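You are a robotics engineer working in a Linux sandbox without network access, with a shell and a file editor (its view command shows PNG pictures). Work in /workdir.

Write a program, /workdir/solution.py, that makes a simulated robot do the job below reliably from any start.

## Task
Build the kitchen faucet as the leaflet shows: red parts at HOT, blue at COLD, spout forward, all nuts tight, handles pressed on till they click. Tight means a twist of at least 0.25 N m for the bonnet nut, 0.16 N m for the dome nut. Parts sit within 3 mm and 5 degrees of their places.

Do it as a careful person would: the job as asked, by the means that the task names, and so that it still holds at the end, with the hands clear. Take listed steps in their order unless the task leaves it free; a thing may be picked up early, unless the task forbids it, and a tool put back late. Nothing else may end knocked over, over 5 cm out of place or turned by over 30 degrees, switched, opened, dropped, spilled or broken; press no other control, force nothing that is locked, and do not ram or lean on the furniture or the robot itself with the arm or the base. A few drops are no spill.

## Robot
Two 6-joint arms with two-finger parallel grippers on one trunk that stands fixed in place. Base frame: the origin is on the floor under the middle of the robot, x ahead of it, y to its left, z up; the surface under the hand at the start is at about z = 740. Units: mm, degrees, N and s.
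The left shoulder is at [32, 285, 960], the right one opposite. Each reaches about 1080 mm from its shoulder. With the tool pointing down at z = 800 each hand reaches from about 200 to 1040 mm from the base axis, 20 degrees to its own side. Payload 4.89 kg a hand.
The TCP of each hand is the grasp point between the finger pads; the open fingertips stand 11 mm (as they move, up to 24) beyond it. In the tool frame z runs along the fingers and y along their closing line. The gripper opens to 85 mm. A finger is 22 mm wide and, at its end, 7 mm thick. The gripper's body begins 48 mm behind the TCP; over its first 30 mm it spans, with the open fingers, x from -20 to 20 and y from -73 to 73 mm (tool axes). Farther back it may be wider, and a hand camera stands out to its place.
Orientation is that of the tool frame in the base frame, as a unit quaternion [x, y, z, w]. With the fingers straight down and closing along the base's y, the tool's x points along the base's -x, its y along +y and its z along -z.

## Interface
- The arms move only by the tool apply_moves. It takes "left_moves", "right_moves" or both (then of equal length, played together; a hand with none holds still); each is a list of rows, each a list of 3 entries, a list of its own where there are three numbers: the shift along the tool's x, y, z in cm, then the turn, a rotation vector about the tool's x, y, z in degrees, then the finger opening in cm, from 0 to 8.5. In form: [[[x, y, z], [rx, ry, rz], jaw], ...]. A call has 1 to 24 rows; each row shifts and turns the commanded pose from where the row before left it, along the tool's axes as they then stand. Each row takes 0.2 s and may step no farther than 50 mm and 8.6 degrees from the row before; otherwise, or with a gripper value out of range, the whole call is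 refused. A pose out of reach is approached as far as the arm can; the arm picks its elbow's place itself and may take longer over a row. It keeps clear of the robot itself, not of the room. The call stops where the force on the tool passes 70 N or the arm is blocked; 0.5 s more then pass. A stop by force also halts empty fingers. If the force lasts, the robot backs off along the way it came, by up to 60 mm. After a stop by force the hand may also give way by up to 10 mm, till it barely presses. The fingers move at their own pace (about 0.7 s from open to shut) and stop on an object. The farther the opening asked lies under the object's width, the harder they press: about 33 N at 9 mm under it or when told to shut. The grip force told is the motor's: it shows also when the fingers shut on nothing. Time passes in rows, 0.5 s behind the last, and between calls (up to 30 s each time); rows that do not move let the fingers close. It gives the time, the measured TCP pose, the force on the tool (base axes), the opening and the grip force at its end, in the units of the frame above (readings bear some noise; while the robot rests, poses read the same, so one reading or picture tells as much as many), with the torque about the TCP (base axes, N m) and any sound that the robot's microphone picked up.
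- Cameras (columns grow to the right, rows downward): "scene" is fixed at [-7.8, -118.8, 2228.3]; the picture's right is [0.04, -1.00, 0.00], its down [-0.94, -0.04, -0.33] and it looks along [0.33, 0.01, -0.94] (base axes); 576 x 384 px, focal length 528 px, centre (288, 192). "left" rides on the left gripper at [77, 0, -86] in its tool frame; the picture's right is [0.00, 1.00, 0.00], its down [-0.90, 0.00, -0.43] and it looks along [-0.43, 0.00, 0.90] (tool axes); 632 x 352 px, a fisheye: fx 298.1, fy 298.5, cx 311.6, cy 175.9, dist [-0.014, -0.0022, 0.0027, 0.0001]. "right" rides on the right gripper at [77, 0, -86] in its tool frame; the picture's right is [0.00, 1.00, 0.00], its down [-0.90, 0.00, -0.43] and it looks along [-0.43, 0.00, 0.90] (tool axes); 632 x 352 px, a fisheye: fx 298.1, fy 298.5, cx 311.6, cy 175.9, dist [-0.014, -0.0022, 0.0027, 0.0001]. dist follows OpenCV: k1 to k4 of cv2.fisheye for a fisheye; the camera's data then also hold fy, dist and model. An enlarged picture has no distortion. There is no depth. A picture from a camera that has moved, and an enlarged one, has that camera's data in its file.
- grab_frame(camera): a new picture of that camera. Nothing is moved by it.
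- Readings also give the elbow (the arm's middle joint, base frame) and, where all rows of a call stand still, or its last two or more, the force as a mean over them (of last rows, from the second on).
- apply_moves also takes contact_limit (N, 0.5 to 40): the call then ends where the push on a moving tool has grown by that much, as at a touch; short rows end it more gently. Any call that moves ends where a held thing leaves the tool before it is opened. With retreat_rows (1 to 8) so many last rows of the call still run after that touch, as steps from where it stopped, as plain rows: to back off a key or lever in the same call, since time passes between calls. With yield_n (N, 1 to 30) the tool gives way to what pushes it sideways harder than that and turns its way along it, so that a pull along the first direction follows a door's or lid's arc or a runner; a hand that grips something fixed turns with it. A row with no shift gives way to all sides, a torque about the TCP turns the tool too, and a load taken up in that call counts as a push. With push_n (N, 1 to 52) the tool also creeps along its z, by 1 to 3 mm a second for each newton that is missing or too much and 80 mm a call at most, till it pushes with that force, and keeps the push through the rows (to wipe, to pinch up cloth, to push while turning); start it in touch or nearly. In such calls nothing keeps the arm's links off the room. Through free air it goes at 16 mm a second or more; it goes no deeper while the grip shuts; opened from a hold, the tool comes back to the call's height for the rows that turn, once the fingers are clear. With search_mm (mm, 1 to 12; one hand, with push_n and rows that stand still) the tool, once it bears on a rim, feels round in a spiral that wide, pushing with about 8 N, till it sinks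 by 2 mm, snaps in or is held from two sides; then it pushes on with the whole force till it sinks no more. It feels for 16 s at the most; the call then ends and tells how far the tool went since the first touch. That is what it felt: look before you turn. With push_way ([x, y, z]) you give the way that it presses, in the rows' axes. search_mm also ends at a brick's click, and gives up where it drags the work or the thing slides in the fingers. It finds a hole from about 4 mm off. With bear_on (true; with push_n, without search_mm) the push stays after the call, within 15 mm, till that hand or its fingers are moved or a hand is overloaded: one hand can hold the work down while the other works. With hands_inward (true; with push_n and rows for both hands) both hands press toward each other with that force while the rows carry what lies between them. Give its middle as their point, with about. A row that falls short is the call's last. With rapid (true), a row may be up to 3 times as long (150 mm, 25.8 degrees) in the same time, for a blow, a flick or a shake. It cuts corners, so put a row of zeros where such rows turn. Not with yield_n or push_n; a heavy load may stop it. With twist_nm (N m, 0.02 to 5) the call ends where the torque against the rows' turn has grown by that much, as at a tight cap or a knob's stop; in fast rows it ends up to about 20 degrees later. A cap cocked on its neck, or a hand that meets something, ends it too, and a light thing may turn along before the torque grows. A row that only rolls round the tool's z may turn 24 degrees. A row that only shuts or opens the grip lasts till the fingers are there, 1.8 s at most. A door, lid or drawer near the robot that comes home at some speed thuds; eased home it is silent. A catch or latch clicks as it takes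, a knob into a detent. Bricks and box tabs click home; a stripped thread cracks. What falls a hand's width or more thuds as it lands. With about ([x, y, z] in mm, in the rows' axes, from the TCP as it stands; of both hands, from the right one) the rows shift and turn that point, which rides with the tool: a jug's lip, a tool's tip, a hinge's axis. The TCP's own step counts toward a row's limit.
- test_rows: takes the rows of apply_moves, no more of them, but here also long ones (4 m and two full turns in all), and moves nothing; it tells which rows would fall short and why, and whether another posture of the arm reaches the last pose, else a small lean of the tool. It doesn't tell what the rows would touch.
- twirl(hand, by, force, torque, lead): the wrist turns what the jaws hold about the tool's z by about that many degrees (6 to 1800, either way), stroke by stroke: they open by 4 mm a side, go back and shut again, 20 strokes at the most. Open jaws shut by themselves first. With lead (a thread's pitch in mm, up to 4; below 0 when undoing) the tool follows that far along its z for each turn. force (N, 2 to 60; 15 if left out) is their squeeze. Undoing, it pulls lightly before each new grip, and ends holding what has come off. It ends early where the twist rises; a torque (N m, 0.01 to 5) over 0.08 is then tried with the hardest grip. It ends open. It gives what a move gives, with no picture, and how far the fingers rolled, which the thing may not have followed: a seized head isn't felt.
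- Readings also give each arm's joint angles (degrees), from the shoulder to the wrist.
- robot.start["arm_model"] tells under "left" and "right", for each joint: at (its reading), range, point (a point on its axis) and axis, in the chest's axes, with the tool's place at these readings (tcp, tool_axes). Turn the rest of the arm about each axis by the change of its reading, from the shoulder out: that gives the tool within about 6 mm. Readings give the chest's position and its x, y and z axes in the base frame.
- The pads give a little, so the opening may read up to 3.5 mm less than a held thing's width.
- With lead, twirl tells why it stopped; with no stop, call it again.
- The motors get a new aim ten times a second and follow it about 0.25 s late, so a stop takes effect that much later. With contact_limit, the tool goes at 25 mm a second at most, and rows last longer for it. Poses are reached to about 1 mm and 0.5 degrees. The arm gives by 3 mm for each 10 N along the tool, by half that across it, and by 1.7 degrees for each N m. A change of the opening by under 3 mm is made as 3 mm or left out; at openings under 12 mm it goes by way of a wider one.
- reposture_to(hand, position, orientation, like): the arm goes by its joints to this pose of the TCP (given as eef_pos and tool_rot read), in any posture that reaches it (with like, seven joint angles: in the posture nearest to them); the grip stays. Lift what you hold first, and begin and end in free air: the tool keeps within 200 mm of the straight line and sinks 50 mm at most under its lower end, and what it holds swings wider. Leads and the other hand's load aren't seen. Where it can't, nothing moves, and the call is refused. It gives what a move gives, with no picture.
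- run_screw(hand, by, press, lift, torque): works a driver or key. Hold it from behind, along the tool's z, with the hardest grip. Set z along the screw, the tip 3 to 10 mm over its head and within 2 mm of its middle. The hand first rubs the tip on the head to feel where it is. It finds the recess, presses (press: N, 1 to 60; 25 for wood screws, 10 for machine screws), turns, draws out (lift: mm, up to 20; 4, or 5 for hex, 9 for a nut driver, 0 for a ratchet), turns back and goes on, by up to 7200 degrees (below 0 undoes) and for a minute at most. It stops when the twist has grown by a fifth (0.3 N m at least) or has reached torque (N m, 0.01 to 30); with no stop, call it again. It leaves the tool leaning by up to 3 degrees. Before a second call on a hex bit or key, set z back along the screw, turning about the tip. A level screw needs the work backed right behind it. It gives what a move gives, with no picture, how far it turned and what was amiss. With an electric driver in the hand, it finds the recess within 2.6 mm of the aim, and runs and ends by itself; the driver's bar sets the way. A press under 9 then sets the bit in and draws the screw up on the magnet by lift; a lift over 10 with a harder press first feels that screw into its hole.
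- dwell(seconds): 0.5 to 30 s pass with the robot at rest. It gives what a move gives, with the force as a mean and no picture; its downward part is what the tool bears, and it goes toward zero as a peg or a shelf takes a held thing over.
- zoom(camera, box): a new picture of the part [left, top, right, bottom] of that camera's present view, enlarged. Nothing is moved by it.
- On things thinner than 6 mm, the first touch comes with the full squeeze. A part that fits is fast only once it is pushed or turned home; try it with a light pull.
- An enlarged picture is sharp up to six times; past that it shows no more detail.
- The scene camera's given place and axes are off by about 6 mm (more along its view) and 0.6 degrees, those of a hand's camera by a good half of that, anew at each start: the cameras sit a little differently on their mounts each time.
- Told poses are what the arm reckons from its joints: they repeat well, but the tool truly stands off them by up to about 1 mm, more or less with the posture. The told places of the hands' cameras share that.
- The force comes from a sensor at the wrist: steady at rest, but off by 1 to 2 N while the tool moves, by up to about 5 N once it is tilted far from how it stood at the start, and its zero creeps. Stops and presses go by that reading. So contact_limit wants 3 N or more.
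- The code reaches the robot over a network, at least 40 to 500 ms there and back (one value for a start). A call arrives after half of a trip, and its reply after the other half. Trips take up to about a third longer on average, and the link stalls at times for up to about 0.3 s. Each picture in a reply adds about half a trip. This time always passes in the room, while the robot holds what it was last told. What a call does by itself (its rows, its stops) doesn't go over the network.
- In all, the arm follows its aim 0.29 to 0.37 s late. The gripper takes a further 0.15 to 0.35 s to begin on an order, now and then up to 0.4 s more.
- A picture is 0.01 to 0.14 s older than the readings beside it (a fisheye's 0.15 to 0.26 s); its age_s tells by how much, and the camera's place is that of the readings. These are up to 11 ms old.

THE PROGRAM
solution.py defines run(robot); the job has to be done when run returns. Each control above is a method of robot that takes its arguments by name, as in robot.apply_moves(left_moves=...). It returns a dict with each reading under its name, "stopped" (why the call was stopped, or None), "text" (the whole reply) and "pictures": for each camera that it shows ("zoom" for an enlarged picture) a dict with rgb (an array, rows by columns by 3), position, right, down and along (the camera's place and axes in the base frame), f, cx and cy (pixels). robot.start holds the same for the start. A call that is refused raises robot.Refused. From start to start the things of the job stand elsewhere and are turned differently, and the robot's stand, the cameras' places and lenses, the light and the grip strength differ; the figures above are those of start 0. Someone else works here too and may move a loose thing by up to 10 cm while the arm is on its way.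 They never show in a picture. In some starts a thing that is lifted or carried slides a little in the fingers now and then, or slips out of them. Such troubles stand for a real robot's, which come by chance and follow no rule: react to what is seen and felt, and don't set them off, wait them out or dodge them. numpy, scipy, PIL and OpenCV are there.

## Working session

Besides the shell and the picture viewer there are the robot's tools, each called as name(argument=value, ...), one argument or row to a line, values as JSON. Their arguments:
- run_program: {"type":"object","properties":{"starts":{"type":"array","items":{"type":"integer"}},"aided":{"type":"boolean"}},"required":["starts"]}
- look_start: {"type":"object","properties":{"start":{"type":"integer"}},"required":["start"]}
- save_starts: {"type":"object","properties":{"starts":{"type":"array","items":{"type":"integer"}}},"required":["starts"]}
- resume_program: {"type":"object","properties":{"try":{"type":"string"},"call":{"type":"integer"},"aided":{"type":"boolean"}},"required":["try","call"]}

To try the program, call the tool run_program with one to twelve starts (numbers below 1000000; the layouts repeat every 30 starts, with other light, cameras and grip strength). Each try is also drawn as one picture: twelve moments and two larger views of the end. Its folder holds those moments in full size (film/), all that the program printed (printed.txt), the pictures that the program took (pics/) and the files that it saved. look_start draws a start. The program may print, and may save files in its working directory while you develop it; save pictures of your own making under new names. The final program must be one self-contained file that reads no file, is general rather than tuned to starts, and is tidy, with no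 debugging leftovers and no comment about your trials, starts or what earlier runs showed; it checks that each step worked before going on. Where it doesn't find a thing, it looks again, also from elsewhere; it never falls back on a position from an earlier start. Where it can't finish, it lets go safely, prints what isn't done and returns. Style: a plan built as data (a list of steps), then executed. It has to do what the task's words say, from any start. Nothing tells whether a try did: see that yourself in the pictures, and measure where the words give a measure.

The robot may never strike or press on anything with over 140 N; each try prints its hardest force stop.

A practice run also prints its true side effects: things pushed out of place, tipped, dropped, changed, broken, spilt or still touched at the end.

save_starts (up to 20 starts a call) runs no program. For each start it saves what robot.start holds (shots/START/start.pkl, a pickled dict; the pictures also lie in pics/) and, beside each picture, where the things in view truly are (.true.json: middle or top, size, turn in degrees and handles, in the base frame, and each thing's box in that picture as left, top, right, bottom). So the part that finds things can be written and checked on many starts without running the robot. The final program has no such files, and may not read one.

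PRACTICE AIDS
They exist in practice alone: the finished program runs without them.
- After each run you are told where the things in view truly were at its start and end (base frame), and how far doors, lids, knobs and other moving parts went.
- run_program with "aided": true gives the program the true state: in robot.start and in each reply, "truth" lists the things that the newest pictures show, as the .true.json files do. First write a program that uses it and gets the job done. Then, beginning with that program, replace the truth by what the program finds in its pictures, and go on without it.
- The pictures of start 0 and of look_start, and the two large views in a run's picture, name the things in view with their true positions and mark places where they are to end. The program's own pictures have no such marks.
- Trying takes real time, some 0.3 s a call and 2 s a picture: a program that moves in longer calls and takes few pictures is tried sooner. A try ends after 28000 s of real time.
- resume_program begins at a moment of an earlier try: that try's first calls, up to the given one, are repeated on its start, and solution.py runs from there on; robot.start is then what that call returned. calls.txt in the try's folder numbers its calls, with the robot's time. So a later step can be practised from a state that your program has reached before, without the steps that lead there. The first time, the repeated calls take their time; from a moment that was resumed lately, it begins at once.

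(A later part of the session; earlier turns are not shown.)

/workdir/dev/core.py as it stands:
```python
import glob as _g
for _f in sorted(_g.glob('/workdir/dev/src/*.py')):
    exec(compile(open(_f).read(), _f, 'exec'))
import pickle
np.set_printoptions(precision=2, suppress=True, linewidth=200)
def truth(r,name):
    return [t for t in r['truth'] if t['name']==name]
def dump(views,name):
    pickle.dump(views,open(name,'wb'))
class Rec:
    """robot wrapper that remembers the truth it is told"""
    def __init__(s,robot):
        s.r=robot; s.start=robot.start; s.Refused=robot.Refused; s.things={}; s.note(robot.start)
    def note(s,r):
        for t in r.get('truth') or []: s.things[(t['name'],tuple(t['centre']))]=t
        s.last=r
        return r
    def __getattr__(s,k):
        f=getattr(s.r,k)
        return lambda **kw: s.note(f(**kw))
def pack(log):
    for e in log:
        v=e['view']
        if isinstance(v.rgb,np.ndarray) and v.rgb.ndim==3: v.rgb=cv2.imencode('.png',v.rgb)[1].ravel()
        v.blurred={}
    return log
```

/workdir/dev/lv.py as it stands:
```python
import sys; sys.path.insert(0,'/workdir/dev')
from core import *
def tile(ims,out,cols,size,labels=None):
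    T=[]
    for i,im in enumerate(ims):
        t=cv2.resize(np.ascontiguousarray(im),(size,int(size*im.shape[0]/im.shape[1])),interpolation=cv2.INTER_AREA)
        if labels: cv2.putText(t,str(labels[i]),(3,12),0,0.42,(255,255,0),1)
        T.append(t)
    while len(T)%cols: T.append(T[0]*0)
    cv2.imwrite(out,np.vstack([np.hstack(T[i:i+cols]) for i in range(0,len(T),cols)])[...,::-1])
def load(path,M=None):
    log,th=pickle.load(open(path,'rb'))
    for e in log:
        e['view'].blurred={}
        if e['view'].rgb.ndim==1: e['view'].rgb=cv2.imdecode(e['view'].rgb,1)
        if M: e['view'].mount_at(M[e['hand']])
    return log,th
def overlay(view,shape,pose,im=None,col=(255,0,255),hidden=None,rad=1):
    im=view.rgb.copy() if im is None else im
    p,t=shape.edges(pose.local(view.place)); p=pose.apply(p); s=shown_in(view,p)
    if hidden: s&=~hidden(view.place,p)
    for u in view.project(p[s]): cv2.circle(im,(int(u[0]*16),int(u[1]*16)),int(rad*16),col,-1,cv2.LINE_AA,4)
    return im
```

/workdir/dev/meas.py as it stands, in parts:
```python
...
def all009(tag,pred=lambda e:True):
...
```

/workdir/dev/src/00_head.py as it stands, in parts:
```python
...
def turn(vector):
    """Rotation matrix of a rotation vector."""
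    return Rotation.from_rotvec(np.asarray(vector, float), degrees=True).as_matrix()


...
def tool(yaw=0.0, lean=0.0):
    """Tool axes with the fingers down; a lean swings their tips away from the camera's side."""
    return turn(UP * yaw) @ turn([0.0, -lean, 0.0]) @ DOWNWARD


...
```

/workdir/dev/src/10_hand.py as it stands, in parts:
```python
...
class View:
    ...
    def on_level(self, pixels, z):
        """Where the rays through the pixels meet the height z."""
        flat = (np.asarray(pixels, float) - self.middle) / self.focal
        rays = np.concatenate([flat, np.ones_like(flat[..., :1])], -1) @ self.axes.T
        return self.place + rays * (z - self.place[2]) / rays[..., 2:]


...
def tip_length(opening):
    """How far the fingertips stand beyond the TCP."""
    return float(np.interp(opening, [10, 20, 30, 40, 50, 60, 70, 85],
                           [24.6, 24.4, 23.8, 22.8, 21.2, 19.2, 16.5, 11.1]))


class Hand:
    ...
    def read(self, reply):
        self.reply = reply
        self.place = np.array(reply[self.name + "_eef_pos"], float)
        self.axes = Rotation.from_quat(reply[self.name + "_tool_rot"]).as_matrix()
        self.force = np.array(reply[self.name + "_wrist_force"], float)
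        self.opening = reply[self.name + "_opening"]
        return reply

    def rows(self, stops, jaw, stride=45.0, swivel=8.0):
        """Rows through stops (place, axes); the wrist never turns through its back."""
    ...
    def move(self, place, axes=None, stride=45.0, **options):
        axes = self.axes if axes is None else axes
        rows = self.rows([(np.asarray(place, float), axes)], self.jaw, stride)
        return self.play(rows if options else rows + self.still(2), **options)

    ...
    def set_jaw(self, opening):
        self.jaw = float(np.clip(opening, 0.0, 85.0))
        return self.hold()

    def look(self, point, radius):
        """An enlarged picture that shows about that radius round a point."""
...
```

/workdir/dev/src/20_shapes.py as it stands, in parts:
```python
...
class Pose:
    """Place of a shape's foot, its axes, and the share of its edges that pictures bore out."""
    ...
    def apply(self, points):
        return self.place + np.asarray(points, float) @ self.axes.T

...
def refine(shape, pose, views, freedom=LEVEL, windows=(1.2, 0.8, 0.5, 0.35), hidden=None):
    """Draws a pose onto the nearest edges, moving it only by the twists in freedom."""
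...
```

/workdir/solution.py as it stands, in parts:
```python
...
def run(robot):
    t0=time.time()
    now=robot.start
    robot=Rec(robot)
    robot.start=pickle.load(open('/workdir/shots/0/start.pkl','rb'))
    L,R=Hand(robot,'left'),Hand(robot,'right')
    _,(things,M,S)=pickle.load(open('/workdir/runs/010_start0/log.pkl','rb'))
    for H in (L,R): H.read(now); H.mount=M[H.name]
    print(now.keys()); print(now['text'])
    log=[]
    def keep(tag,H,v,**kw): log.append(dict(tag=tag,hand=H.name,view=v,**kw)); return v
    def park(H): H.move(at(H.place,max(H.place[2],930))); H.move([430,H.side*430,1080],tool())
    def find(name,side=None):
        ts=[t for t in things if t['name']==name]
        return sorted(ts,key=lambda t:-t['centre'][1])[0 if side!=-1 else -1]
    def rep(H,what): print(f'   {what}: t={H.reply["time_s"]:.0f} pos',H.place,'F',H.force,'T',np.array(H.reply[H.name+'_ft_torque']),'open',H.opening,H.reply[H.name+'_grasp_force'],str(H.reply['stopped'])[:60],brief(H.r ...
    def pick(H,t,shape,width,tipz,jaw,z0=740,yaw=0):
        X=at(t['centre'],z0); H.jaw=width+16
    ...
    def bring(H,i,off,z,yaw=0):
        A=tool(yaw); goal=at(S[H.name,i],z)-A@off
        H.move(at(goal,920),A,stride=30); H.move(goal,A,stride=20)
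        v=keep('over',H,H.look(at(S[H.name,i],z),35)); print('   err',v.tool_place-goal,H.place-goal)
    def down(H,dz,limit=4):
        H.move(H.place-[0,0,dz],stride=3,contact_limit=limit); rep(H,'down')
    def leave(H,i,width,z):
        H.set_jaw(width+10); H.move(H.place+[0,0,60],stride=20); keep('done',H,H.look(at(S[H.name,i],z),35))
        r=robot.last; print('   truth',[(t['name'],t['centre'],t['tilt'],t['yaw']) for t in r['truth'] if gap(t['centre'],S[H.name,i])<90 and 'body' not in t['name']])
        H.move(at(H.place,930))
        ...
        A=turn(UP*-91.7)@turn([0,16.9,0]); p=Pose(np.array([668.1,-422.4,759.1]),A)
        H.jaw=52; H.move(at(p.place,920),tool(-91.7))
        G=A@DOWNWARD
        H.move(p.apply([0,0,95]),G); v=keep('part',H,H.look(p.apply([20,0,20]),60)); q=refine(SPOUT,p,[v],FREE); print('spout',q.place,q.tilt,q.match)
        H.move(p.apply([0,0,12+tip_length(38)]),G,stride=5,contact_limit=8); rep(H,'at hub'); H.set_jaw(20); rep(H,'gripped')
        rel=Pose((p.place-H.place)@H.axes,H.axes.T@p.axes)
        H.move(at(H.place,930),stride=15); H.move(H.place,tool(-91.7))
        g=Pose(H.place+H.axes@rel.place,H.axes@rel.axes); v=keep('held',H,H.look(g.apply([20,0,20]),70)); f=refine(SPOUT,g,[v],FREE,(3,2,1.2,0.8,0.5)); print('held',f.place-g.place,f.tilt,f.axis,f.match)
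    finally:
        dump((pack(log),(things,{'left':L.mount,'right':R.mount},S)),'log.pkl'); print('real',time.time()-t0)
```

resume_program(
  try="010_start0",
  call=237,
  aided=true,
)

```text
start 0: the program ran to its end; ended at 726 s after 67 calls; force stops 0; side effects: fc spout is still touched; picture: runs/011_start0/film.png
truly, at the start (base frame, mm): faucet body middle [550.0, -6.0, 789.0], turned -92.0 degrees; seat washer middle [649.0, 276.0, 743.0], turned 86.0 degrees; hot cartridge middle [448.0, -299.0, 763.0], turned 35.0 degrees; valve cover middle [539.0, 249.0, 758.0], turned -104.0 degrees; seat washer middle [422.0, -232.0, 743.0], turned -57.0 degrees; cold cartridge middle [433.0, 389.0, 763.0], turned -40.0 degrees; valve cover middle [737.0, -255.0, 758.0], turned 166.0 degrees; slip ring middle [386.0, 95.0, 757.0], turned -90.0 degrees; swing spout middle [669.0, -508.0, 775.0], turned 0.0 degrees; slip ring middle [386.0, 25.0, 757.0], turned -90.0 degrees; bonnet nut middle [386.0, 233.0, 747.0], turned -74.0 degrees; hot handle middle [368.0, -357.0, 753.0], turned -131.0 degrees; bonnet nut middle [356.0, -142.0, 747.0], turned -54.0 degrees; cold handle middle [444.0, 307.0, 753.0], turned -100.0 degrees; dome nut middle [675.0, 349.0, 751.0], turned -85.0 degrees; spout rest middle [620.0, -428.0, 763.0], turned -105.0 degrees
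truly, at the end (base frame, mm): faucet body middle [550.0, -6.0, 789.0], turned -92.0 degrees; seat washer middle [553.0, 94.0, 797.0], turned 82.0 degrees; hot cartridge middle [553.0, 94.0, 823.0], turned 36.0 degrees; valve cover middle [553.0, 94.0, 808.0], turned -104.0 degrees; seat washer middle [547.0, -107.0, 797.0], turned -56.0 degrees; cold cartridge middle [547.0, -106.0, 823.0], turned -40.0 degrees; valve cover middle [548.0, -106.0, 808.0], turned 166.0 degrees; slip ring middle [550.0, -6.0, 792.0], turned 180.0 degrees; swing spout middle [685.0, -481.0, 848.0], turned 3.0 degrees; slip ring middle [386.0, 25.0, 757.0], turned -90.0 degrees; bonnet nut middle [553.0, 94.0, 812.0], turned -83.0 degrees; hot handle middle [553.0, 94.0, 845.0], turned -135.0 degrees; bonnet nut middle [547.0, -106.0, 812.0], turned -63.0 degrees; cold handle middle [547.0, -106.0, 845.0], turned -105.0 degrees; dome nut middle [675.0, 349.0, 751.0], turned -85.0 degrees; spout rest middle [620.0, -429.0, 763.0], turned -106.0 degrees
 ('bonnet nut', [553.0, 93.0, 812.0], 0, -83.0), ('hot handle', [553.0, 94.0, 845.0], 0, -135.0)]
   down: t=646 pos [ 548.  -107.5  883.3] F [-0.5  0.2  0.8] T [-0.03 -0.06  0.03] open 0.0 23.3 stopped in row 4 (right hand): the force on the tool changed 
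   push10: t=648 pos [ 548.3 -107.1  883.1] F [-2.5 -0.4  9.6] T [-0.05  0.    0.04] open 0.0 23.2 None 
   push15: t=650 pos [ 548.3 -107.   883. ] F [-3.6 -1.  14.1] T [-0.1   0.04  0.04] open 0.0 23.3 None 
   push20: t=652 pos [ 547.7 -107.3  881.7] F [-5.6 -1.9 18.6] T [-0.11  0.01  0.01] open 0.0 23.1 None heard: snap
   push25: t=654 pos [ 547.7 -107.3  881.7] F [-7.  -2.8 25.6] T [-0.12  0.08  0.01] open 0.0 23.1 None 
   push30: t=656 pos [ 547.7 -107.3  881.6] F [-8.1 -3.2 30. ] T [-0.15  0.1   0.02] open 0.0 23.3 None 
   push35: t=658 pos [ 547.7 -107.2  881.6] F [-9.3 -3.7 34.6] T [-0.14  0.11  0.01] open 0.0 23.6 None 
   push40: t=659 pos [ 547.7 -107.2  881.6] F [-10.1  -4.5  39.4] T [-0.13  0.18  0.01] open 0.0 22.9 None 
   push45: t=661 pos [ 547.7 -107.2  881.6] F [-11.6  -4.9  44.1] T [-0.16  0.16  0.01] open 0.0 22.6 None 
   push50: t=663 pos [ 547.7 -107.2  881.6] F [-12.6  -5.5  50.8] T [-0.2   0.28  0.01] open 0.0 23.1 None 
   down: t=666 pos [ 548.3 -107.2  881.8] F [-0.5  0.4  2. ] T [ 0.   -0.08  0.04] open 0.0 23.4 stopped in row 2 (right hand): the force on the tool changed 
   truth [('seat washer', [547.0, -107.0, 797.0], 0, -56.0), ('cold cartridge', [547.0, -106.0, 823.0], 0, -40.0), ('valve cover', [548.0, -106.0, 808.0], 0, 166.0), ('bonnet nut', [547.0, -106.0, 812.0], 0, -63.0), ('cold handle', [547.0, -106.0, 845.0], 0, -105.0)]
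slip ring [385.89  95.7  755.  ] 0.88
   gripped: t=686 pos [385.9  96.2 779.1] F [-0.1  0.3  0.4] T [-0.02 -0.03  0.01] open 36.1 19.1 None 
   held [ 0.16 -0.38  0.  ] 0.89 [ 0.17  0.16 -0.85] 0.6 0.87
   err [ 0.24  1.11 -0.12] [ 0.42  0.62 -0.04]
   down: t=700 pos [551.4  -6.  819.5] F [-0.1 -0.7 -0.4] T [-0.03 -0.06  0.  ] open 36.1 18.9 stopped in row 18 (left hand): the force on the tool changed 
   truth [('slip ring', [550.0, -6.0, 792.0], 0, 180.0)]
spout [ 667.92 -422.5   759.22] 15.919866462289338 0.7198275862068966
   at hub: t=719 pos [ 666.4 -433.   792.6] F [1.5 2.3 1.2] T [-0.13  0.21  0.13] open 52.4 0.6 None 
   gripped: t=720 pos [ 666.3 -433.2  792.4] F [ 1.6  0.8 -0.5] T [-0.12  0.25  0.1 ] open 38.0 32.7 None 
held [ 2.32 -0.67 -3.92] 7.424782249109437 [-0.1   0.08  0.99] 0.24183006535947713
real 176.90542316436768
```

```bash
cd /workdir; head -48 runs/011_start0/printed.txt | cut -c1-250; cat > /tmp/a.py <<'E'
import sys; sys.path.insert(0,'/workdir/dev')
from lv import *
log,(th,M,S)=load('runs/011_start0/log.pkl')
tile([e['view'].rgb for e in log],'/tmp/v/a.png',4,480,[e['tag'] for e in log])
E
python3 /tmp/a.py
```

```text
dict_keys(['stopped', 'text', 'time_s', 'left_eef_pos', 'left_tool_rot', 'left_wrist_force', 'left_mean force', 'left_ft_torque', 'left_opening', 'left_grasp_force', 'left_joint angles', 'left_elbow', 'right_eef_pos', 'right_tool_rot', 'right_wrist_f
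time_s: 603.4
left_eef_pos: [429.3, 428.6, 1082.3]
left_tool_rot: [0.001, 1.0, 0.003, -0.002]
left_wrist_force: [0.0, -0.2, -0.2]
left_mean force: [-0.6, 0.64, 0.11]
left_ft_torque: [0.06, -0.04, -0.02]
left_opening: 55.5
left_grasp_force: 0.0
left_joint angles: [-22.4, -20.0, 0.0, 115.1, 95.0, 90.4, -22.5]
left_elbow: [-72.1, 358.0, 1359.1]
right_eef_pos: [429.5, -428.4, 1081.2]
right_tool_rot: [0.0, 1.0, -0.003, 0.002]
right_wrist_force: [-0.3, -0.2, -0.5]
right_mean force: [-0.35, -0.05, -0.77]
right_ft_torque: [0.05, -0.04, 0.0]
right_opening: 55.5
right_grasp_force: 0.1
right_joint angles: [-22.5, -20.2, 0.0, 115.5, 95.5, 90.2, -22.5]
right_elbow: [-73.1, -357.0, 1359.0]
left joints allow a turn about the tool's z of: [150.0, -190.0]
chest position: [-0.1, -0.0, 959.8]
chest axes: [[1.0, 0.0, 0.0], [0.0, 1.0, 0.0], [0.0, 0.0, 1.0]]
   down: t=610 pos [552.7  94.6 883.7] F [0.2 0.2 1.2] T [-0.02 -0.01  0.01] open 0.0 23.0 stopped in row 4 (left hand): the force on the tool changed  
   push10: t=612 pos [552.9  94.3 883.6] F [-1.9  0.8  9.6] T [0.05 0.04 0.  ] open 0.0 23.1 None 
   push15: t=613 pos [552.9  94.3 883.5] F [-2.4  1.1 14.1] T [ 0.04  0.14 -0.01] open 0.0 23.3 None 
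   push20: t=615 pos [552.9  94.4 882.2] F [-5.3  2.8 19.7] T [-0.02  0.16 -0.01] open 0.0 23.1 None heard: snap
   push25: t=617 pos [552.9  94.4 882.2] F [-7.4  3.3 24.3] T [ 0.04  0.25 -0.01] open 0.0 23.2 None 
   push30: t=619 pos [552.9  94.4 882.1] F [-9.   4.  28.9] T [ 0.03  0.21 -0.01] open 0.0 22.7 None 
   push35: t=621 pos [552.9  94.4 882.1] F [-9.6  4.6 33.4] T [ 0.03  0.3  -0.01] open 0.0 22.7 None 
   push40: t=622 pos [552.9  94.4 882.1] F [-11.4   5.1  40.4] T [ 0.1   0.3  -0.01] open 0.0 23.2 None 
   push45: t=624 pos [552.9  94.4 882.1] F [-12.    5.6  44.9] T [0.09 0.39 0.  ] open 0.0 22.6 None 
   push50: t=626 pos [552.9  94.3 882.1] F [-13.1   6.3  49.9] T [0.1  0.39 0.  ] open 0.0 23.4 None 
   down: t=629 pos [553.7  94.2 882.4] F [1.2 0.  3.5] T [-0.03 -0.06 -0.02] open 0.0 23.5 stopped in row 2 (left hand): the force on the tool changed  
   truth [('seat washer', [553.0, 94.0, 797.0], 0, 82.0), ('hot cartridge', [553.0, 94.0, 823.0], 0, 36.0), ('valve cover', [553.0, 94.0, 808.0], 0, -104.0), ('bonnet nut', [553.0, 93.0, 812.0], 0, -83.0), ('hot handle', [553.0, 94.0, 845.0], 0, -135
   down: t=646 pos [ 548.  -107.5  883.3] F [-0.5  0.2  0.8] T [-0.03 -0.06  0.03] open 0.0 23.3 stopped in row 4 (right hand): the force on the tool changed 
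   push10: t=648 pos [ 548.3 -107.1  883.1] F [-2.5 -0.4  9.6] T [-0.05  0.    0.04] open 0.0 23.2 None 
   push15: t=650 pos [ 548.3 -107.   883. ] F [-3.6 -1.  14.1] T [-0.1   0.04  0.04] open 0.0 23.3 None 
   push20: t=652 pos [ 547.7 -107.3  881.7] F [-5.6 -1.9 18.6] T [-0.11  0.01  0.01] open 0.0 23.1 None heard: snap
   push25: t=654 pos [ 547.7 -107.3  881.7] F [-7.  -2.8 25.6] T [-0.12  0.08  0.01] open 0.0 23.1 None 
   push30: t=656 pos [ 547.7 -107.3  881.6] F [-8.1 -3.2 30. ] T [-0.15  0.1   0.02] open 0.0 23.3 None 
   push35: t=658 pos [ 547.7 -107.2  881.6] F [-9.3 -3.7 34.6] T [-0.14  0.11  0.01] open 0.0 23.6 None 
   push40: t=659 pos [ 547.7 -107.2  881.6] F [-10.1  -4.5  39.4] T [-0.13  0.18  0.01] open 0.0 22.9 None 
   push45: t=661 pos [ 547.7 -107.2  881.6] F [-11.6  -4.9  44.1] T [-0.16  0.16  0.01] open 0.0 22.6 None 
   push50: t=663 pos [ 547.7 -107.2  881.6] F [-12.6  -5.5  50.8] T [-0.2   0.28  0.01] open 0.0 23.1 None 
   down: t=666 pos [ 548.3 -107.2  881.8] F [-0.5  0.4  2. ] T [ 0.   -0.08  0.04] open 0.0 23.4 stopped in row 2 (right hand): the force on the tool changed 
   truth [('seat washer', [547.0, -107.0, 797.0], 0, -56.0), ('cold cartridge', [547.0, -106.0, 823.0], 0, -40.0), ('valve cover', [548.0, -106.0, 808.0], 0, 166.0), ('bonnet nut', [547.0, -106.0, 812.0], 0, -63.0), ('cold handle', [547.0, -106.0, 84
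slip ring [385.89  95.7  755.  ] 0.88
```

View /tmp/v/a.png

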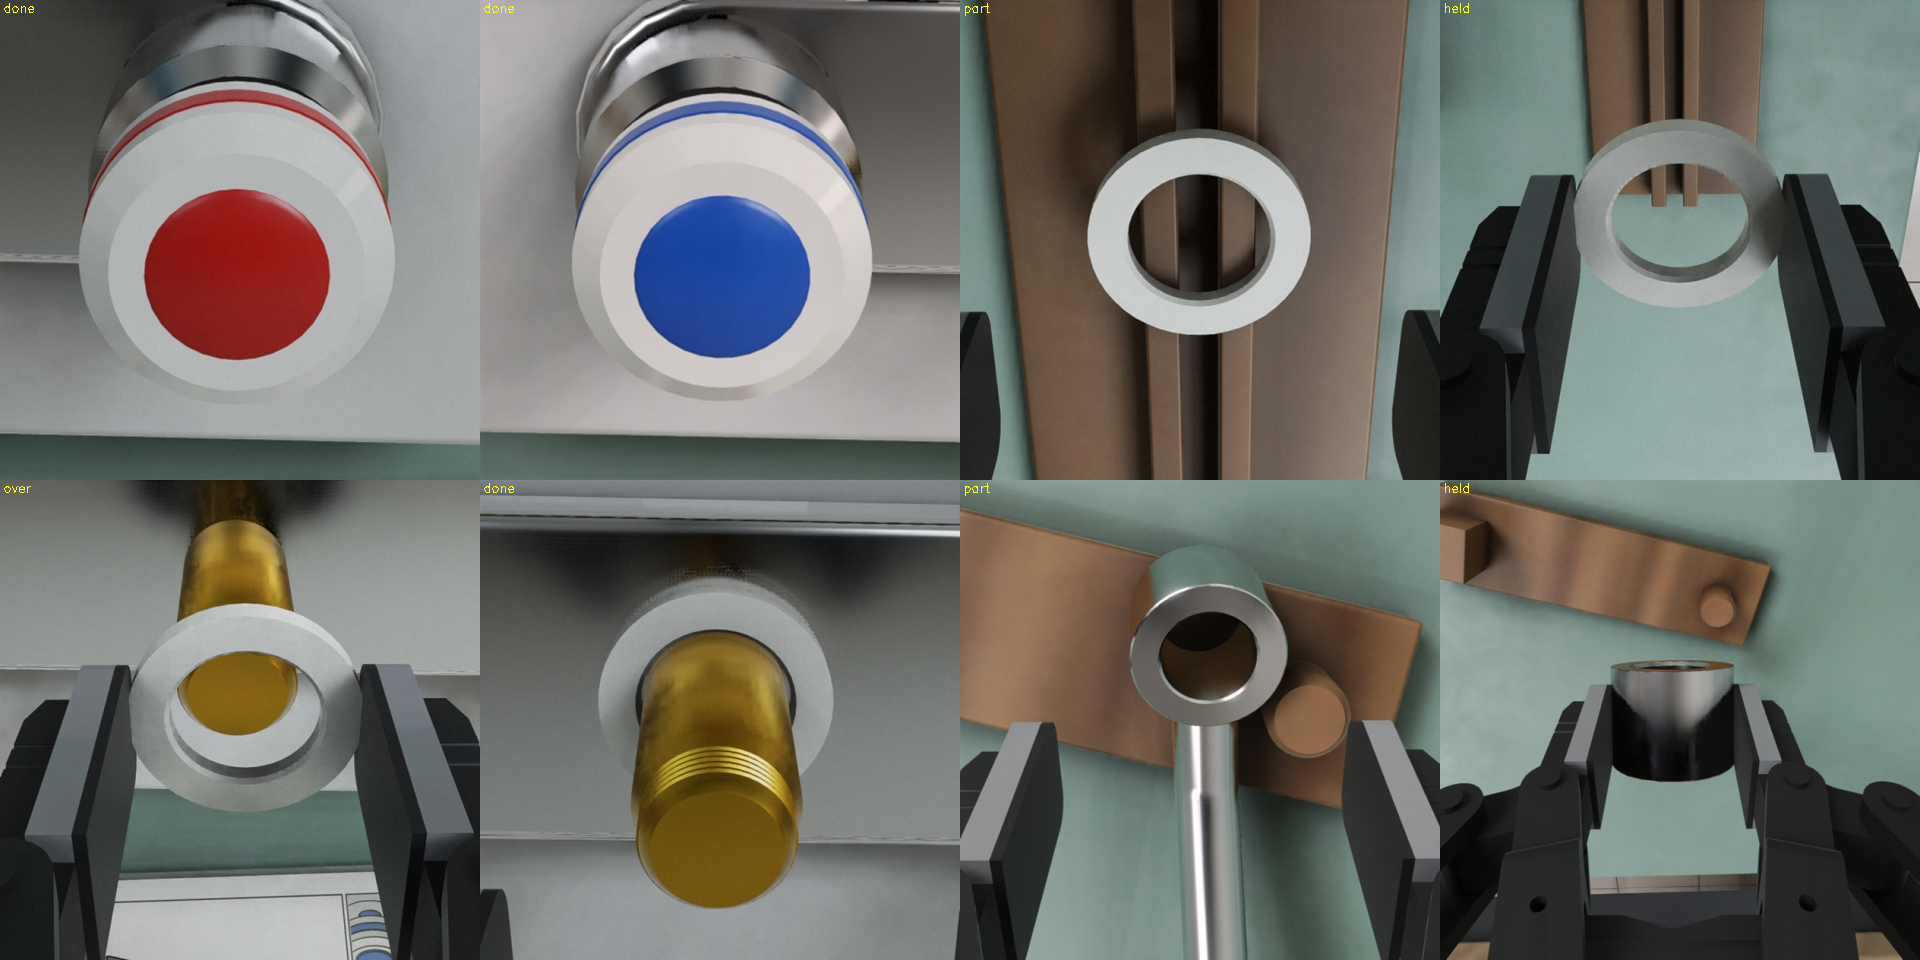

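```bash
cd /workdir; python3 - <<'E'
s=open('solution.py').read()
a=s.index("    try:\n"); b=s.index("    finally:")
s=s[:a]+'''    try:
        H=L
        off=pick(H,find('slip ring',1),RING,36,0.3,31,z0=755,yaw=90); bring(H,1,off,841,0); down(H,52); down(H,6); leave(H,1,36,800); park(H)
        H=R
        A=turn(UP*-91.7)@turn([0,16.9,0]); p=Pose(np.array([668.1,-422.4,759.1]),A)
        H.jaw=30; H.move(at(p.place,920),tool(-91.7))
        G=A@DOWNWARD
        H.move(p.apply([40,0,110]),G); v=keep('part',H,H.look(p.apply([40,0,20]),80)); q=refine(SPOUT,p,[v],FREE); print('spout',q.place,q.tilt,q.match)
        def weigh():
            F=[];T=[]
            for k in range(1):
                r=H.read(robot.dwell(seconds=2)); F.append(r[H.name+'_mean force']); T.append(r[H.name+'_ft_torque'])
            print('   weigh',np.mean(F,0),np.mean(T,0)@H.axes)
        U=60; w=15+(U-45)*0.522
        H.move(p.apply([U,0,w-8+tip_length(16)+40]),G); weigh()
        H.move(p.apply([U,0,w-8+tip_length(16)]),G,stride=5,contact_limit=8); rep(H,'at tube'); H.set_jaw(0); rep(H,'gripped')
        rel=Pose((p.place-H.place)@H.axes,H.axes.T@p.axes)
        H.move(H.place+[0,0,40],stride=10); weigh()
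        H.move(at(H.place,930),stride=15); H.move(H.place,tool(-91.7))
        def held():
            g=Pose(H.place+H.axes@rel.place,H.axes@rel.axes); v=keep('held',H,H.look(g.apply([20,0,20]),50)); f=refine(SPOUT,g,[v],FREE,(3,2,1.2,0.8,0.5)); print('held',f.place-g.place,f.tilt,f.axis,f.match)
            return Pose((f.place-v.tool_place)@v.tool_axes,v.tool_axes.T@f.axes)
        rel=held()
        H.move([480,-250,930],tool(-150),stride=25)
        print(robot.test_rows(right_moves=H.rows([(np.array([490,-6,930.]),tool(-179))],0))['text'])
        H.move([490,-6,930],tool(-179.5),stride=25); rel=held()
        B=turn(UP*-179.5); T=B@rel.axes.T
        goal=at(S[H.name,1],842)-T@rel.place
        H.move(goal+[0,0,10],T,stride=10); H.move(goal,T); rel=held(); print(H.place+H.axes@rel.place,S[H.name,1])
        down(H,50,3); rel=held(); print(H.place+H.axes@rel.place)
        leave(H,1,16,820); park(H)
        H=L
        off=pick(H,find('slip ring',-1),RING,36,0.3,31,z0=755,yaw=90); bring(H,1,off,841,0); down(H,22); leave(H,1,36,820)
        off=pick(H,find('dome nut'),DOME,36,4,31); bring(H,1,off,841,0); down(H,22)
        for k in range(3):
            H.read(robot.twirl(hand=H.name,by=1800,force=20,torque=0.24,lead=1.5)); rep(H,'twirl')
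            print('   truth',[(t['name'],t['centre'],t['tilt'],t['yaw']) for t in robot.grab_frame(camera='left')['truth'] if gap(t['centre'],S[H.name,1])<90 and 'body' not in t['name']])
            if H.reply['stopped']: break
        leave(H,1,36,830); park(H)
'''+s[b:]
s=s.replace("    print(now.keys()); print(now['text'])\n","")
open('solution.py','w').write(s)
E
```

```text
(no output)
```

resume_program(
  try="010_start0",
  call=237,
  aided=true,
)

```text
start 0: the program ran to its end; ended at 830 s after 81 calls; force stops 0; side effects: none; picture: runs/012_start0/film.png
truly, at the start (base frame, mm): faucet body middle [550.0, -6.0, 789.0], turned -92.0 degrees; seat washer middle [649.0, 276.0, 743.0], turned 86.0 degrees; hot cartridge middle [448.0, -299.0, 763.0], turned 35.0 degrees; valve cover middle [539.0, 249.0, 758.0], turned -104.0 degrees; seat washer middle [422.0, -232.0, 743.0], turned -57.0 degrees; cold cartridge middle [433.0, 389.0, 763.0], turned -40.0 degrees; valve cover middle [737.0, -255.0, 758.0], turned 166.0 degrees; slip ring middle [386.0, 95.0, 757.0], turned -90.0 degrees; swing spout middle [669.0, -508.0, 775.0], turned 0.0 degrees; slip ring middle [386.0, 25.0, 757.0], turned -90.0 degrees; bonnet nut middle [386.0, 233.0, 747.0], turned -74.0 degrees; hot handle middle [368.0, -357.0, 753.0], turned -131.0 degrees; bonnet nut middle [356.0, -142.0, 747.0], turned -54.0 degrees; cold handle middle [444.0, 307.0, 753.0], turned -100.0 degrees; dome nut middle [675.0, 349.0, 751.0], turned -85.0 degrees; spout rest middle [620.0, -428.0, 763.0], turned -105.0 degrees
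truly, at the end (base frame, mm): faucet body middle [550.0, -6.0, 789.0], turned -92.0 degrees; valve cover middle [553.0, 94.0, 808.0], turned -104.0 degrees; cold cartridge middle [547.0, -106.0, 823.0], turned -40.0 degrees; valve cover middle [548.0, -106.0, 808.0], turned 166.0 degrees; slip ring middle [550.0, -6.0, 792.0], turned 176.0 degrees; swing spout middle [471.0, 1.0, 830.0], turned -96.0 degrees; slip ring middle [550.0, -7.0, 827.0], turned 175.0 degrees; hot handle middle [553.0, 94.0, 846.0], turned -135.0 degrees; cold handle middle [547.0, -106.0, 846.0], turned -105.0 degrees; dome nut middle [550.0, -6.0, 840.0], turned -76.0 degrees; spout rest middle [620.0, -428.0, 763.0], turned -105.0 degrees
.4  1.1 -0.1] T [-0.17  0.18  0.07] open 17.9 33.0 None 
   weigh [ 1.38  1.13 -2.98] [ 0.24 -0.13 -0.02]
held [ 0.26 -0.29 -1.1 ] 1.8936263620427345 [-0.03  0.02  1.  ] 0.8855421686746988
right hand would fall short: row 3, 4, 5, 6 (row 3: joint 6 at its end (1 is at the shoulder); short by 36.0 mm and 5.0 degrees; another posture of the arm reaches the last pose)
held [-0.29 -0.02 -0.28] 1.6926018968818604 [0.   0.03 1.  ] 0.8902439024390244
held [-0.09 -0.   -0.31] 0.3821518598298249 [0.   0.01 1.  ] 0.8048780487804879
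[550.76  -6.87 841.11] [550.51  -6.43 790.  ]
   down: t=683 pos [492.   -5.8 864. ] F [-0.6  0.4 -2.6] T [-0.05 -0.13 -0.01] open 17.9 32.5 stopped in row 8 (right hand): the force on the tool changed 
held [ 0.58 -0.53  0.26] 1.4045255931193728 [-0.01  0.02  1.  ] 0.8493975903614458
[551.47  -6.92 824.45]
   truth [('slip ring', [549.0, -6.0, 792.0], 0, 180.0), ('swing spout', [467.0, -6.0, 842.0], 10, -90.0)]
slip ring [382.03  27.95 755.  ] 0.44
   gripped: t=706 pos [382.4  27.7 779. ] F [-0.4  0.2  0.6] T [ 0.   -0.08  0.  ] open 36.1 18.7 None 
   held [ 0.53 -2.48  0.  ] 0.85 [ 0.56 -2.04 -0.66] 1.0 0.87
   err [0.61 0.71 3.93] [ 0.5  -0.09  3.86]
   down: t=717 pos [553.6  -6.  865.2] F [-0.6  0.3 -0.3] T [-0.02 -0.11 -0.01] open 36.1 18.7 stopped in row 3 (left hand): the force on the tool changed  
   truth [('slip ring', [549.0, -6.0, 792.0], 0, 180.0), ('swing spout', [468.0, -6.0, 840.0], 6, -90.0), ('slip ring', [550.0, -6.0, 842.0], 6, -179.0)]
dome nut [676.   350.28 740.  ] 0.91
   gripped: t=730 pos [675.9 350.4 767. ] F [0.  0.4 0.3] T [-0.03 -0.01  0.  ] open 36.1 19.5 None 
   held [0.   0.92 0.  ] 0.94 [ 0.3   0.91 -0.47] 0.2 0.94
   err [0.29 0.1  1.84] [ 0.42 -0.22  1.63]
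   down: t=742 pos [550.2  -6.6 860.3] F [ 0.2 -0.4 -0.7] T [ 0.   -0.08 -0.01] open 35.7 18.4 stopped in row 5 (left hand): the force on the tool changed  
   twirl: t=818 pos [549.3  -7.4 856.7] F [0.  0.7 0. ] T [-0.06 -0.03  0.01] open 53.2 0.0 the twist at the wrist rose to the torque asked for fingers rolled: 1027.0 | strokes: 8
   truth [('slip ring', [550.0, -6.0, 792.0], 1, 176.0), ('swing spout', [471.0, 1.0, 830.0], 2, -96.0), ('slip ring', [550.0, -7.0, 827.0], 0, 175.0), ('dome nut', [550.0, -6.0, 840.0], 0, -76.0)]
   truth [('slip ring', [550.0, -6.0, 792.0], 1, 176.0), ('swing spout', [471.0, 1.0, 830.0], 2, -96.0), ('slip ring', [550.0, -7.0, 827.0], 0, 175.0), ('dome nut', [550.0, -6.0, 840.0], 0, -76.0)]
real 362.1133291721344
```

```bash
cd /workdir; cat runs/012_start0/printed.txt | cut -c1-330; cat > /tmp/a.py <<'E'
import sys; sys.path.insert(0,'/workdir/dev')
from lv import *
log,(th,M,S)=load('runs/012_start0/log.pkl')
log=log[4:]
tile([e['view'].rgb for e in log],'/tmp/v/a.png',5,384,[e['tag'] for e in log])
E
python3 /tmp/a.py
```

```text
slip ring [386.24  95.61 755.  ] 0.87
   gripped: t=612 pos [386.1  95.2 778.9] F [0.1 0.5 0.5] T [-0.04  0.01 -0.01] open 36.1 18.7 None 
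   held [0.03 0.21 0.  ] 0.82 [ 0.05  0.59 -0.4 ] 1.1 0.89
   err [ 0.01  1.14 -0.17] [ 0.39  0.35 -0.4 ]
   down: t=626 pos [549.7  -6.  813.7] F [-0.1  0.2  1.2] T [-0.01 -0.06  0.  ] open 36.1 19.3 stopped in row 18 (left hand): the force on the tool changed 
   down: t=627 pos [549.6  -6.  813.6] F [-0.4  0.2  1.1] T [ 0.   -0.05  0.  ] open 36.1 19.0 stopped in row 2 (left hand): the force on the tool changed  
   truth [('slip ring', [549.0, -6.0, 792.0], 0, 180.0)]
spout [ 667.82 -422.34  758.41] 16.69233015746914 0.4777777777777778
   weigh [ 1.19  1.22 -0.59] [ 0.15 -0.13 -0.02]
   at tube: t=650 pos [ 666.5 -490.3  778.7] F [ 1.   1.2 -0.3] T [-0.18  0.15  0.07] open 30.4 0.1 None 
   gripped: t=652 pos [ 666.5 -490.4  778.9] F [ 1.4  1.1 -0.1] T [-0.17  0.18  0.07] open 17.9 33.0 None 
   weigh [ 1.38  1.13 -2.98] [ 0.24 -0.13 -0.02]
held [ 0.26 -0.29 -1.1 ] 1.8936263620427345 [-0.03  0.02  1.  ] 0.8855421686746988
right hand would fall short: row 3, 4, 5, 6 (row 3: joint 6 at its end (1 is at the shoulder); short by 36.0 mm and 5.0 degrees; another posture of the arm reaches the last pose)
held [-0.29 -0.02 -0.28] 1.6926018968818604 [0.   0.03 1.  ] 0.8902439024390244
held [-0.09 -0.   -0.31] 0.3821518598298249 [0.   0.01 1.  ] 0.8048780487804879
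[550.76  -6.87 841.11] [550.51  -6.43 790.  ]
   down: t=683 pos [492.   -5.8 864. ] F [-0.6  0.4 -2.6] T [-0.05 -0.13 -0.01] open 17.9 32.5 stopped in row 8 (right hand): the force on the tool changed 
held [ 0.58 -0.53  0.26] 1.4045255931193728 [-0.01  0.02  1.  ] 0.8493975903614458
[551.47  -6.92 824.45]
   truth [('slip ring', [549.0, -6.0, 792.0], 0, 180.0), ('swing spout', [467.0, -6.0, 842.0], 10, -90.0)]
slip ring [382.03  27.95 755.  ] 0.44
   gripped: t=706 pos [382.4  27.7 779. ] F [-0.4  0.2  0.6] T [ 0.   -0.08  0.  ] open 36.1 18.7 None 
   held [ 0.53 -2.48  0.  ] 0.85 [ 0.56 -2.04 -0.66] 1.0 0.87
   err [0.61 0.71 3.93] [ 0.5  -0.09  3.86]
   down: t=717 pos [553.6  -6.  865.2] F [-0.6  0.3 -0.3] T [-0.02 -0.11 -0.01] open 36.1 18.7 stopped in row 3 (left hand): the force on the tool changed  
   truth [('slip ring', [549.0, -6.0, 792.0], 0, 180.0), ('swing spout', [468.0, -6.0, 840.0], 6, -90.0), ('slip ring', [550.0, -6.0, 842.0], 6, -179.0)]
dome nut [676.   350.28 740.  ] 0.91
   gripped: t=730 pos [675.9 350.4 767. ] F [0.  0.4 0.3] T [-0.03 -0.01  0.  ] open 36.1 19.5 None 
   held [0.   0.92 0.  ] 0.94 [ 0.3   0.91 -0.47] 0.2 0.94
   err [0.29 0.1  1.84] [ 0.42 -0.22  1.63]
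   down: t=742 pos [550.2  -6.6 860.3] F [ 0.2 -0.4 -0.7] T [ 0.   -0.08 -0.01] open 35.7 18.4 stopped in row 5 (left hand): the force on the tool changed  
   twirl: t=818 pos [549.3  -7.4 856.7] F [0.  0.7 0. ] T [-0.06 -0.03  0.01] open 53.2 0.0 the twist at the wrist rose to the torque asked for fingers rolled: 1027.0 | strokes: 8
   truth [('slip ring', [550.0, -6.0, 792.0], 1, 176.0), ('swing spout', [471.0, 1.0, 830.0], 2, -96.0), ('slip ring', [550.0, -7.0, 827.0], 0, 175.0), ('dome nut', [550.0, -6.0, 840.0], 0, -76.0)]
   truth [('slip ring', [550.0, -6.0, 792.0], 1, 176.0), ('swing spout', [471.0, 1.0, 830.0], 2, -96.0), ('slip ring', [550.0, -7.0, 827.0], 0, 175.0), ('dome nut', [550.0, -6.0, 840.0], 0, -76.0)]
real 362.1133291721344
```

View /tmp/v/a.png

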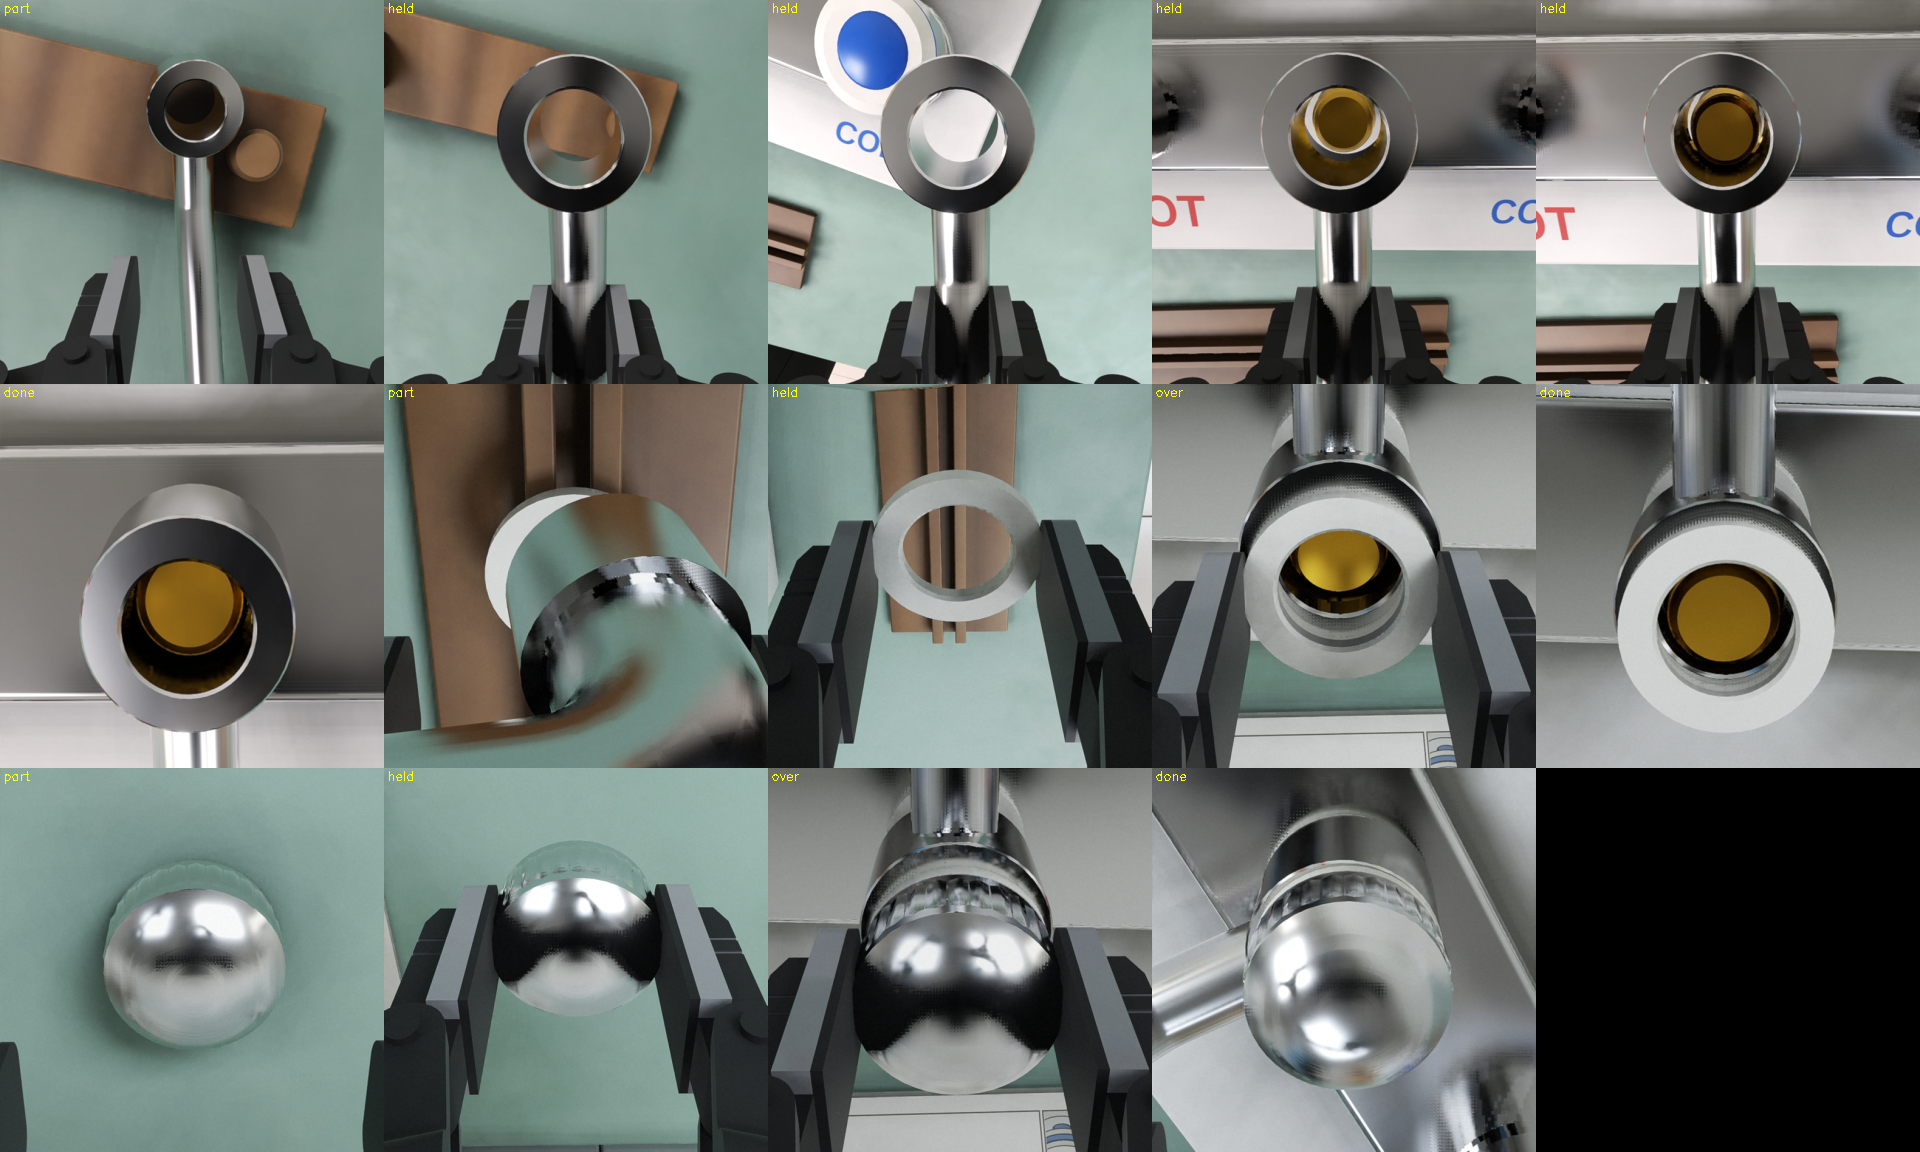

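```bash
cd /workdir; cat > /tmp/a.py <<'E'
import sys; sys.path.insert(0,'/workdir/dev')
from meas import *
S=all009('survey')
tile([e['view'].rgb for e in S if e['start']==7]+[e['view'].rgb for e in S if e['start']==11][2:6],'/tmp/v/a.png',4,500)
for e in S[:8]: print(e['view'].place,e['view'].focal,e['view'].rgb.shape,e['view'].middle,e['view'].on_level([[0,0],[631,0],[0,380],[631,380]],740)[:,:2].ravel())
E
time python3 /tmp/a.py
```

```text
[ 322.15  426.27 1163.28] 344.2 (632, 632, 3) [314.4 315.1] [189.85 127.38 189.71 727.07 627.42 -42.1  627.11 897.9 ]
[ 582.05  416.87 1164.28] 344.2 (632, 632, 3) [316.7 315.1] [449.57 114.93 449.3  716.02 888.33 -56.18 887.62 886.13]
[ 461.55  136.67 1163.58] 342.9 (632, 632, 3) [315.5 315.1] [ 328.48 -164.44  328.2   437.21  767.88 -335.84  767.12  608.91]
[ 301.65  136.57 1163.68] 342.9 (632, 632, 3) [315.5 315.1] [ 168.5  -164.73  168.24  437.08  608.07 -336.18  607.17  608.74]
[ 321.83 -429.35 1168.72] 342.9 (632, 632, 3) [315.5 315.1] [ 188.22 -734.99  185.33 -125.95  633.78 -906.42  628.55   49.45]
[ 580.93 -419.75 1168.72] 342.9 (632, 632, 3) [315.5 315.1] [ 447.04 -725.12  444.49 -116.03  892.31 -896.64  887.94   59.08]
[ 460.13 -139.55 1169.12] 342.9 (632, 632, 3) [315.5 315.1] [ 326.37 -445.39  323.61  164.2   772.3  -617.1   767.33  339.72]
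[ 301.83 -140.25 1168.92] 344.2 (632, 632, 3) [314.4 315.1] [ 168.72 -443.87  166.42  163.86  612.85 -613.97  608.8   338.36]
real	0m1.076s
user	0m1.053s
sys	0m0.176s
```

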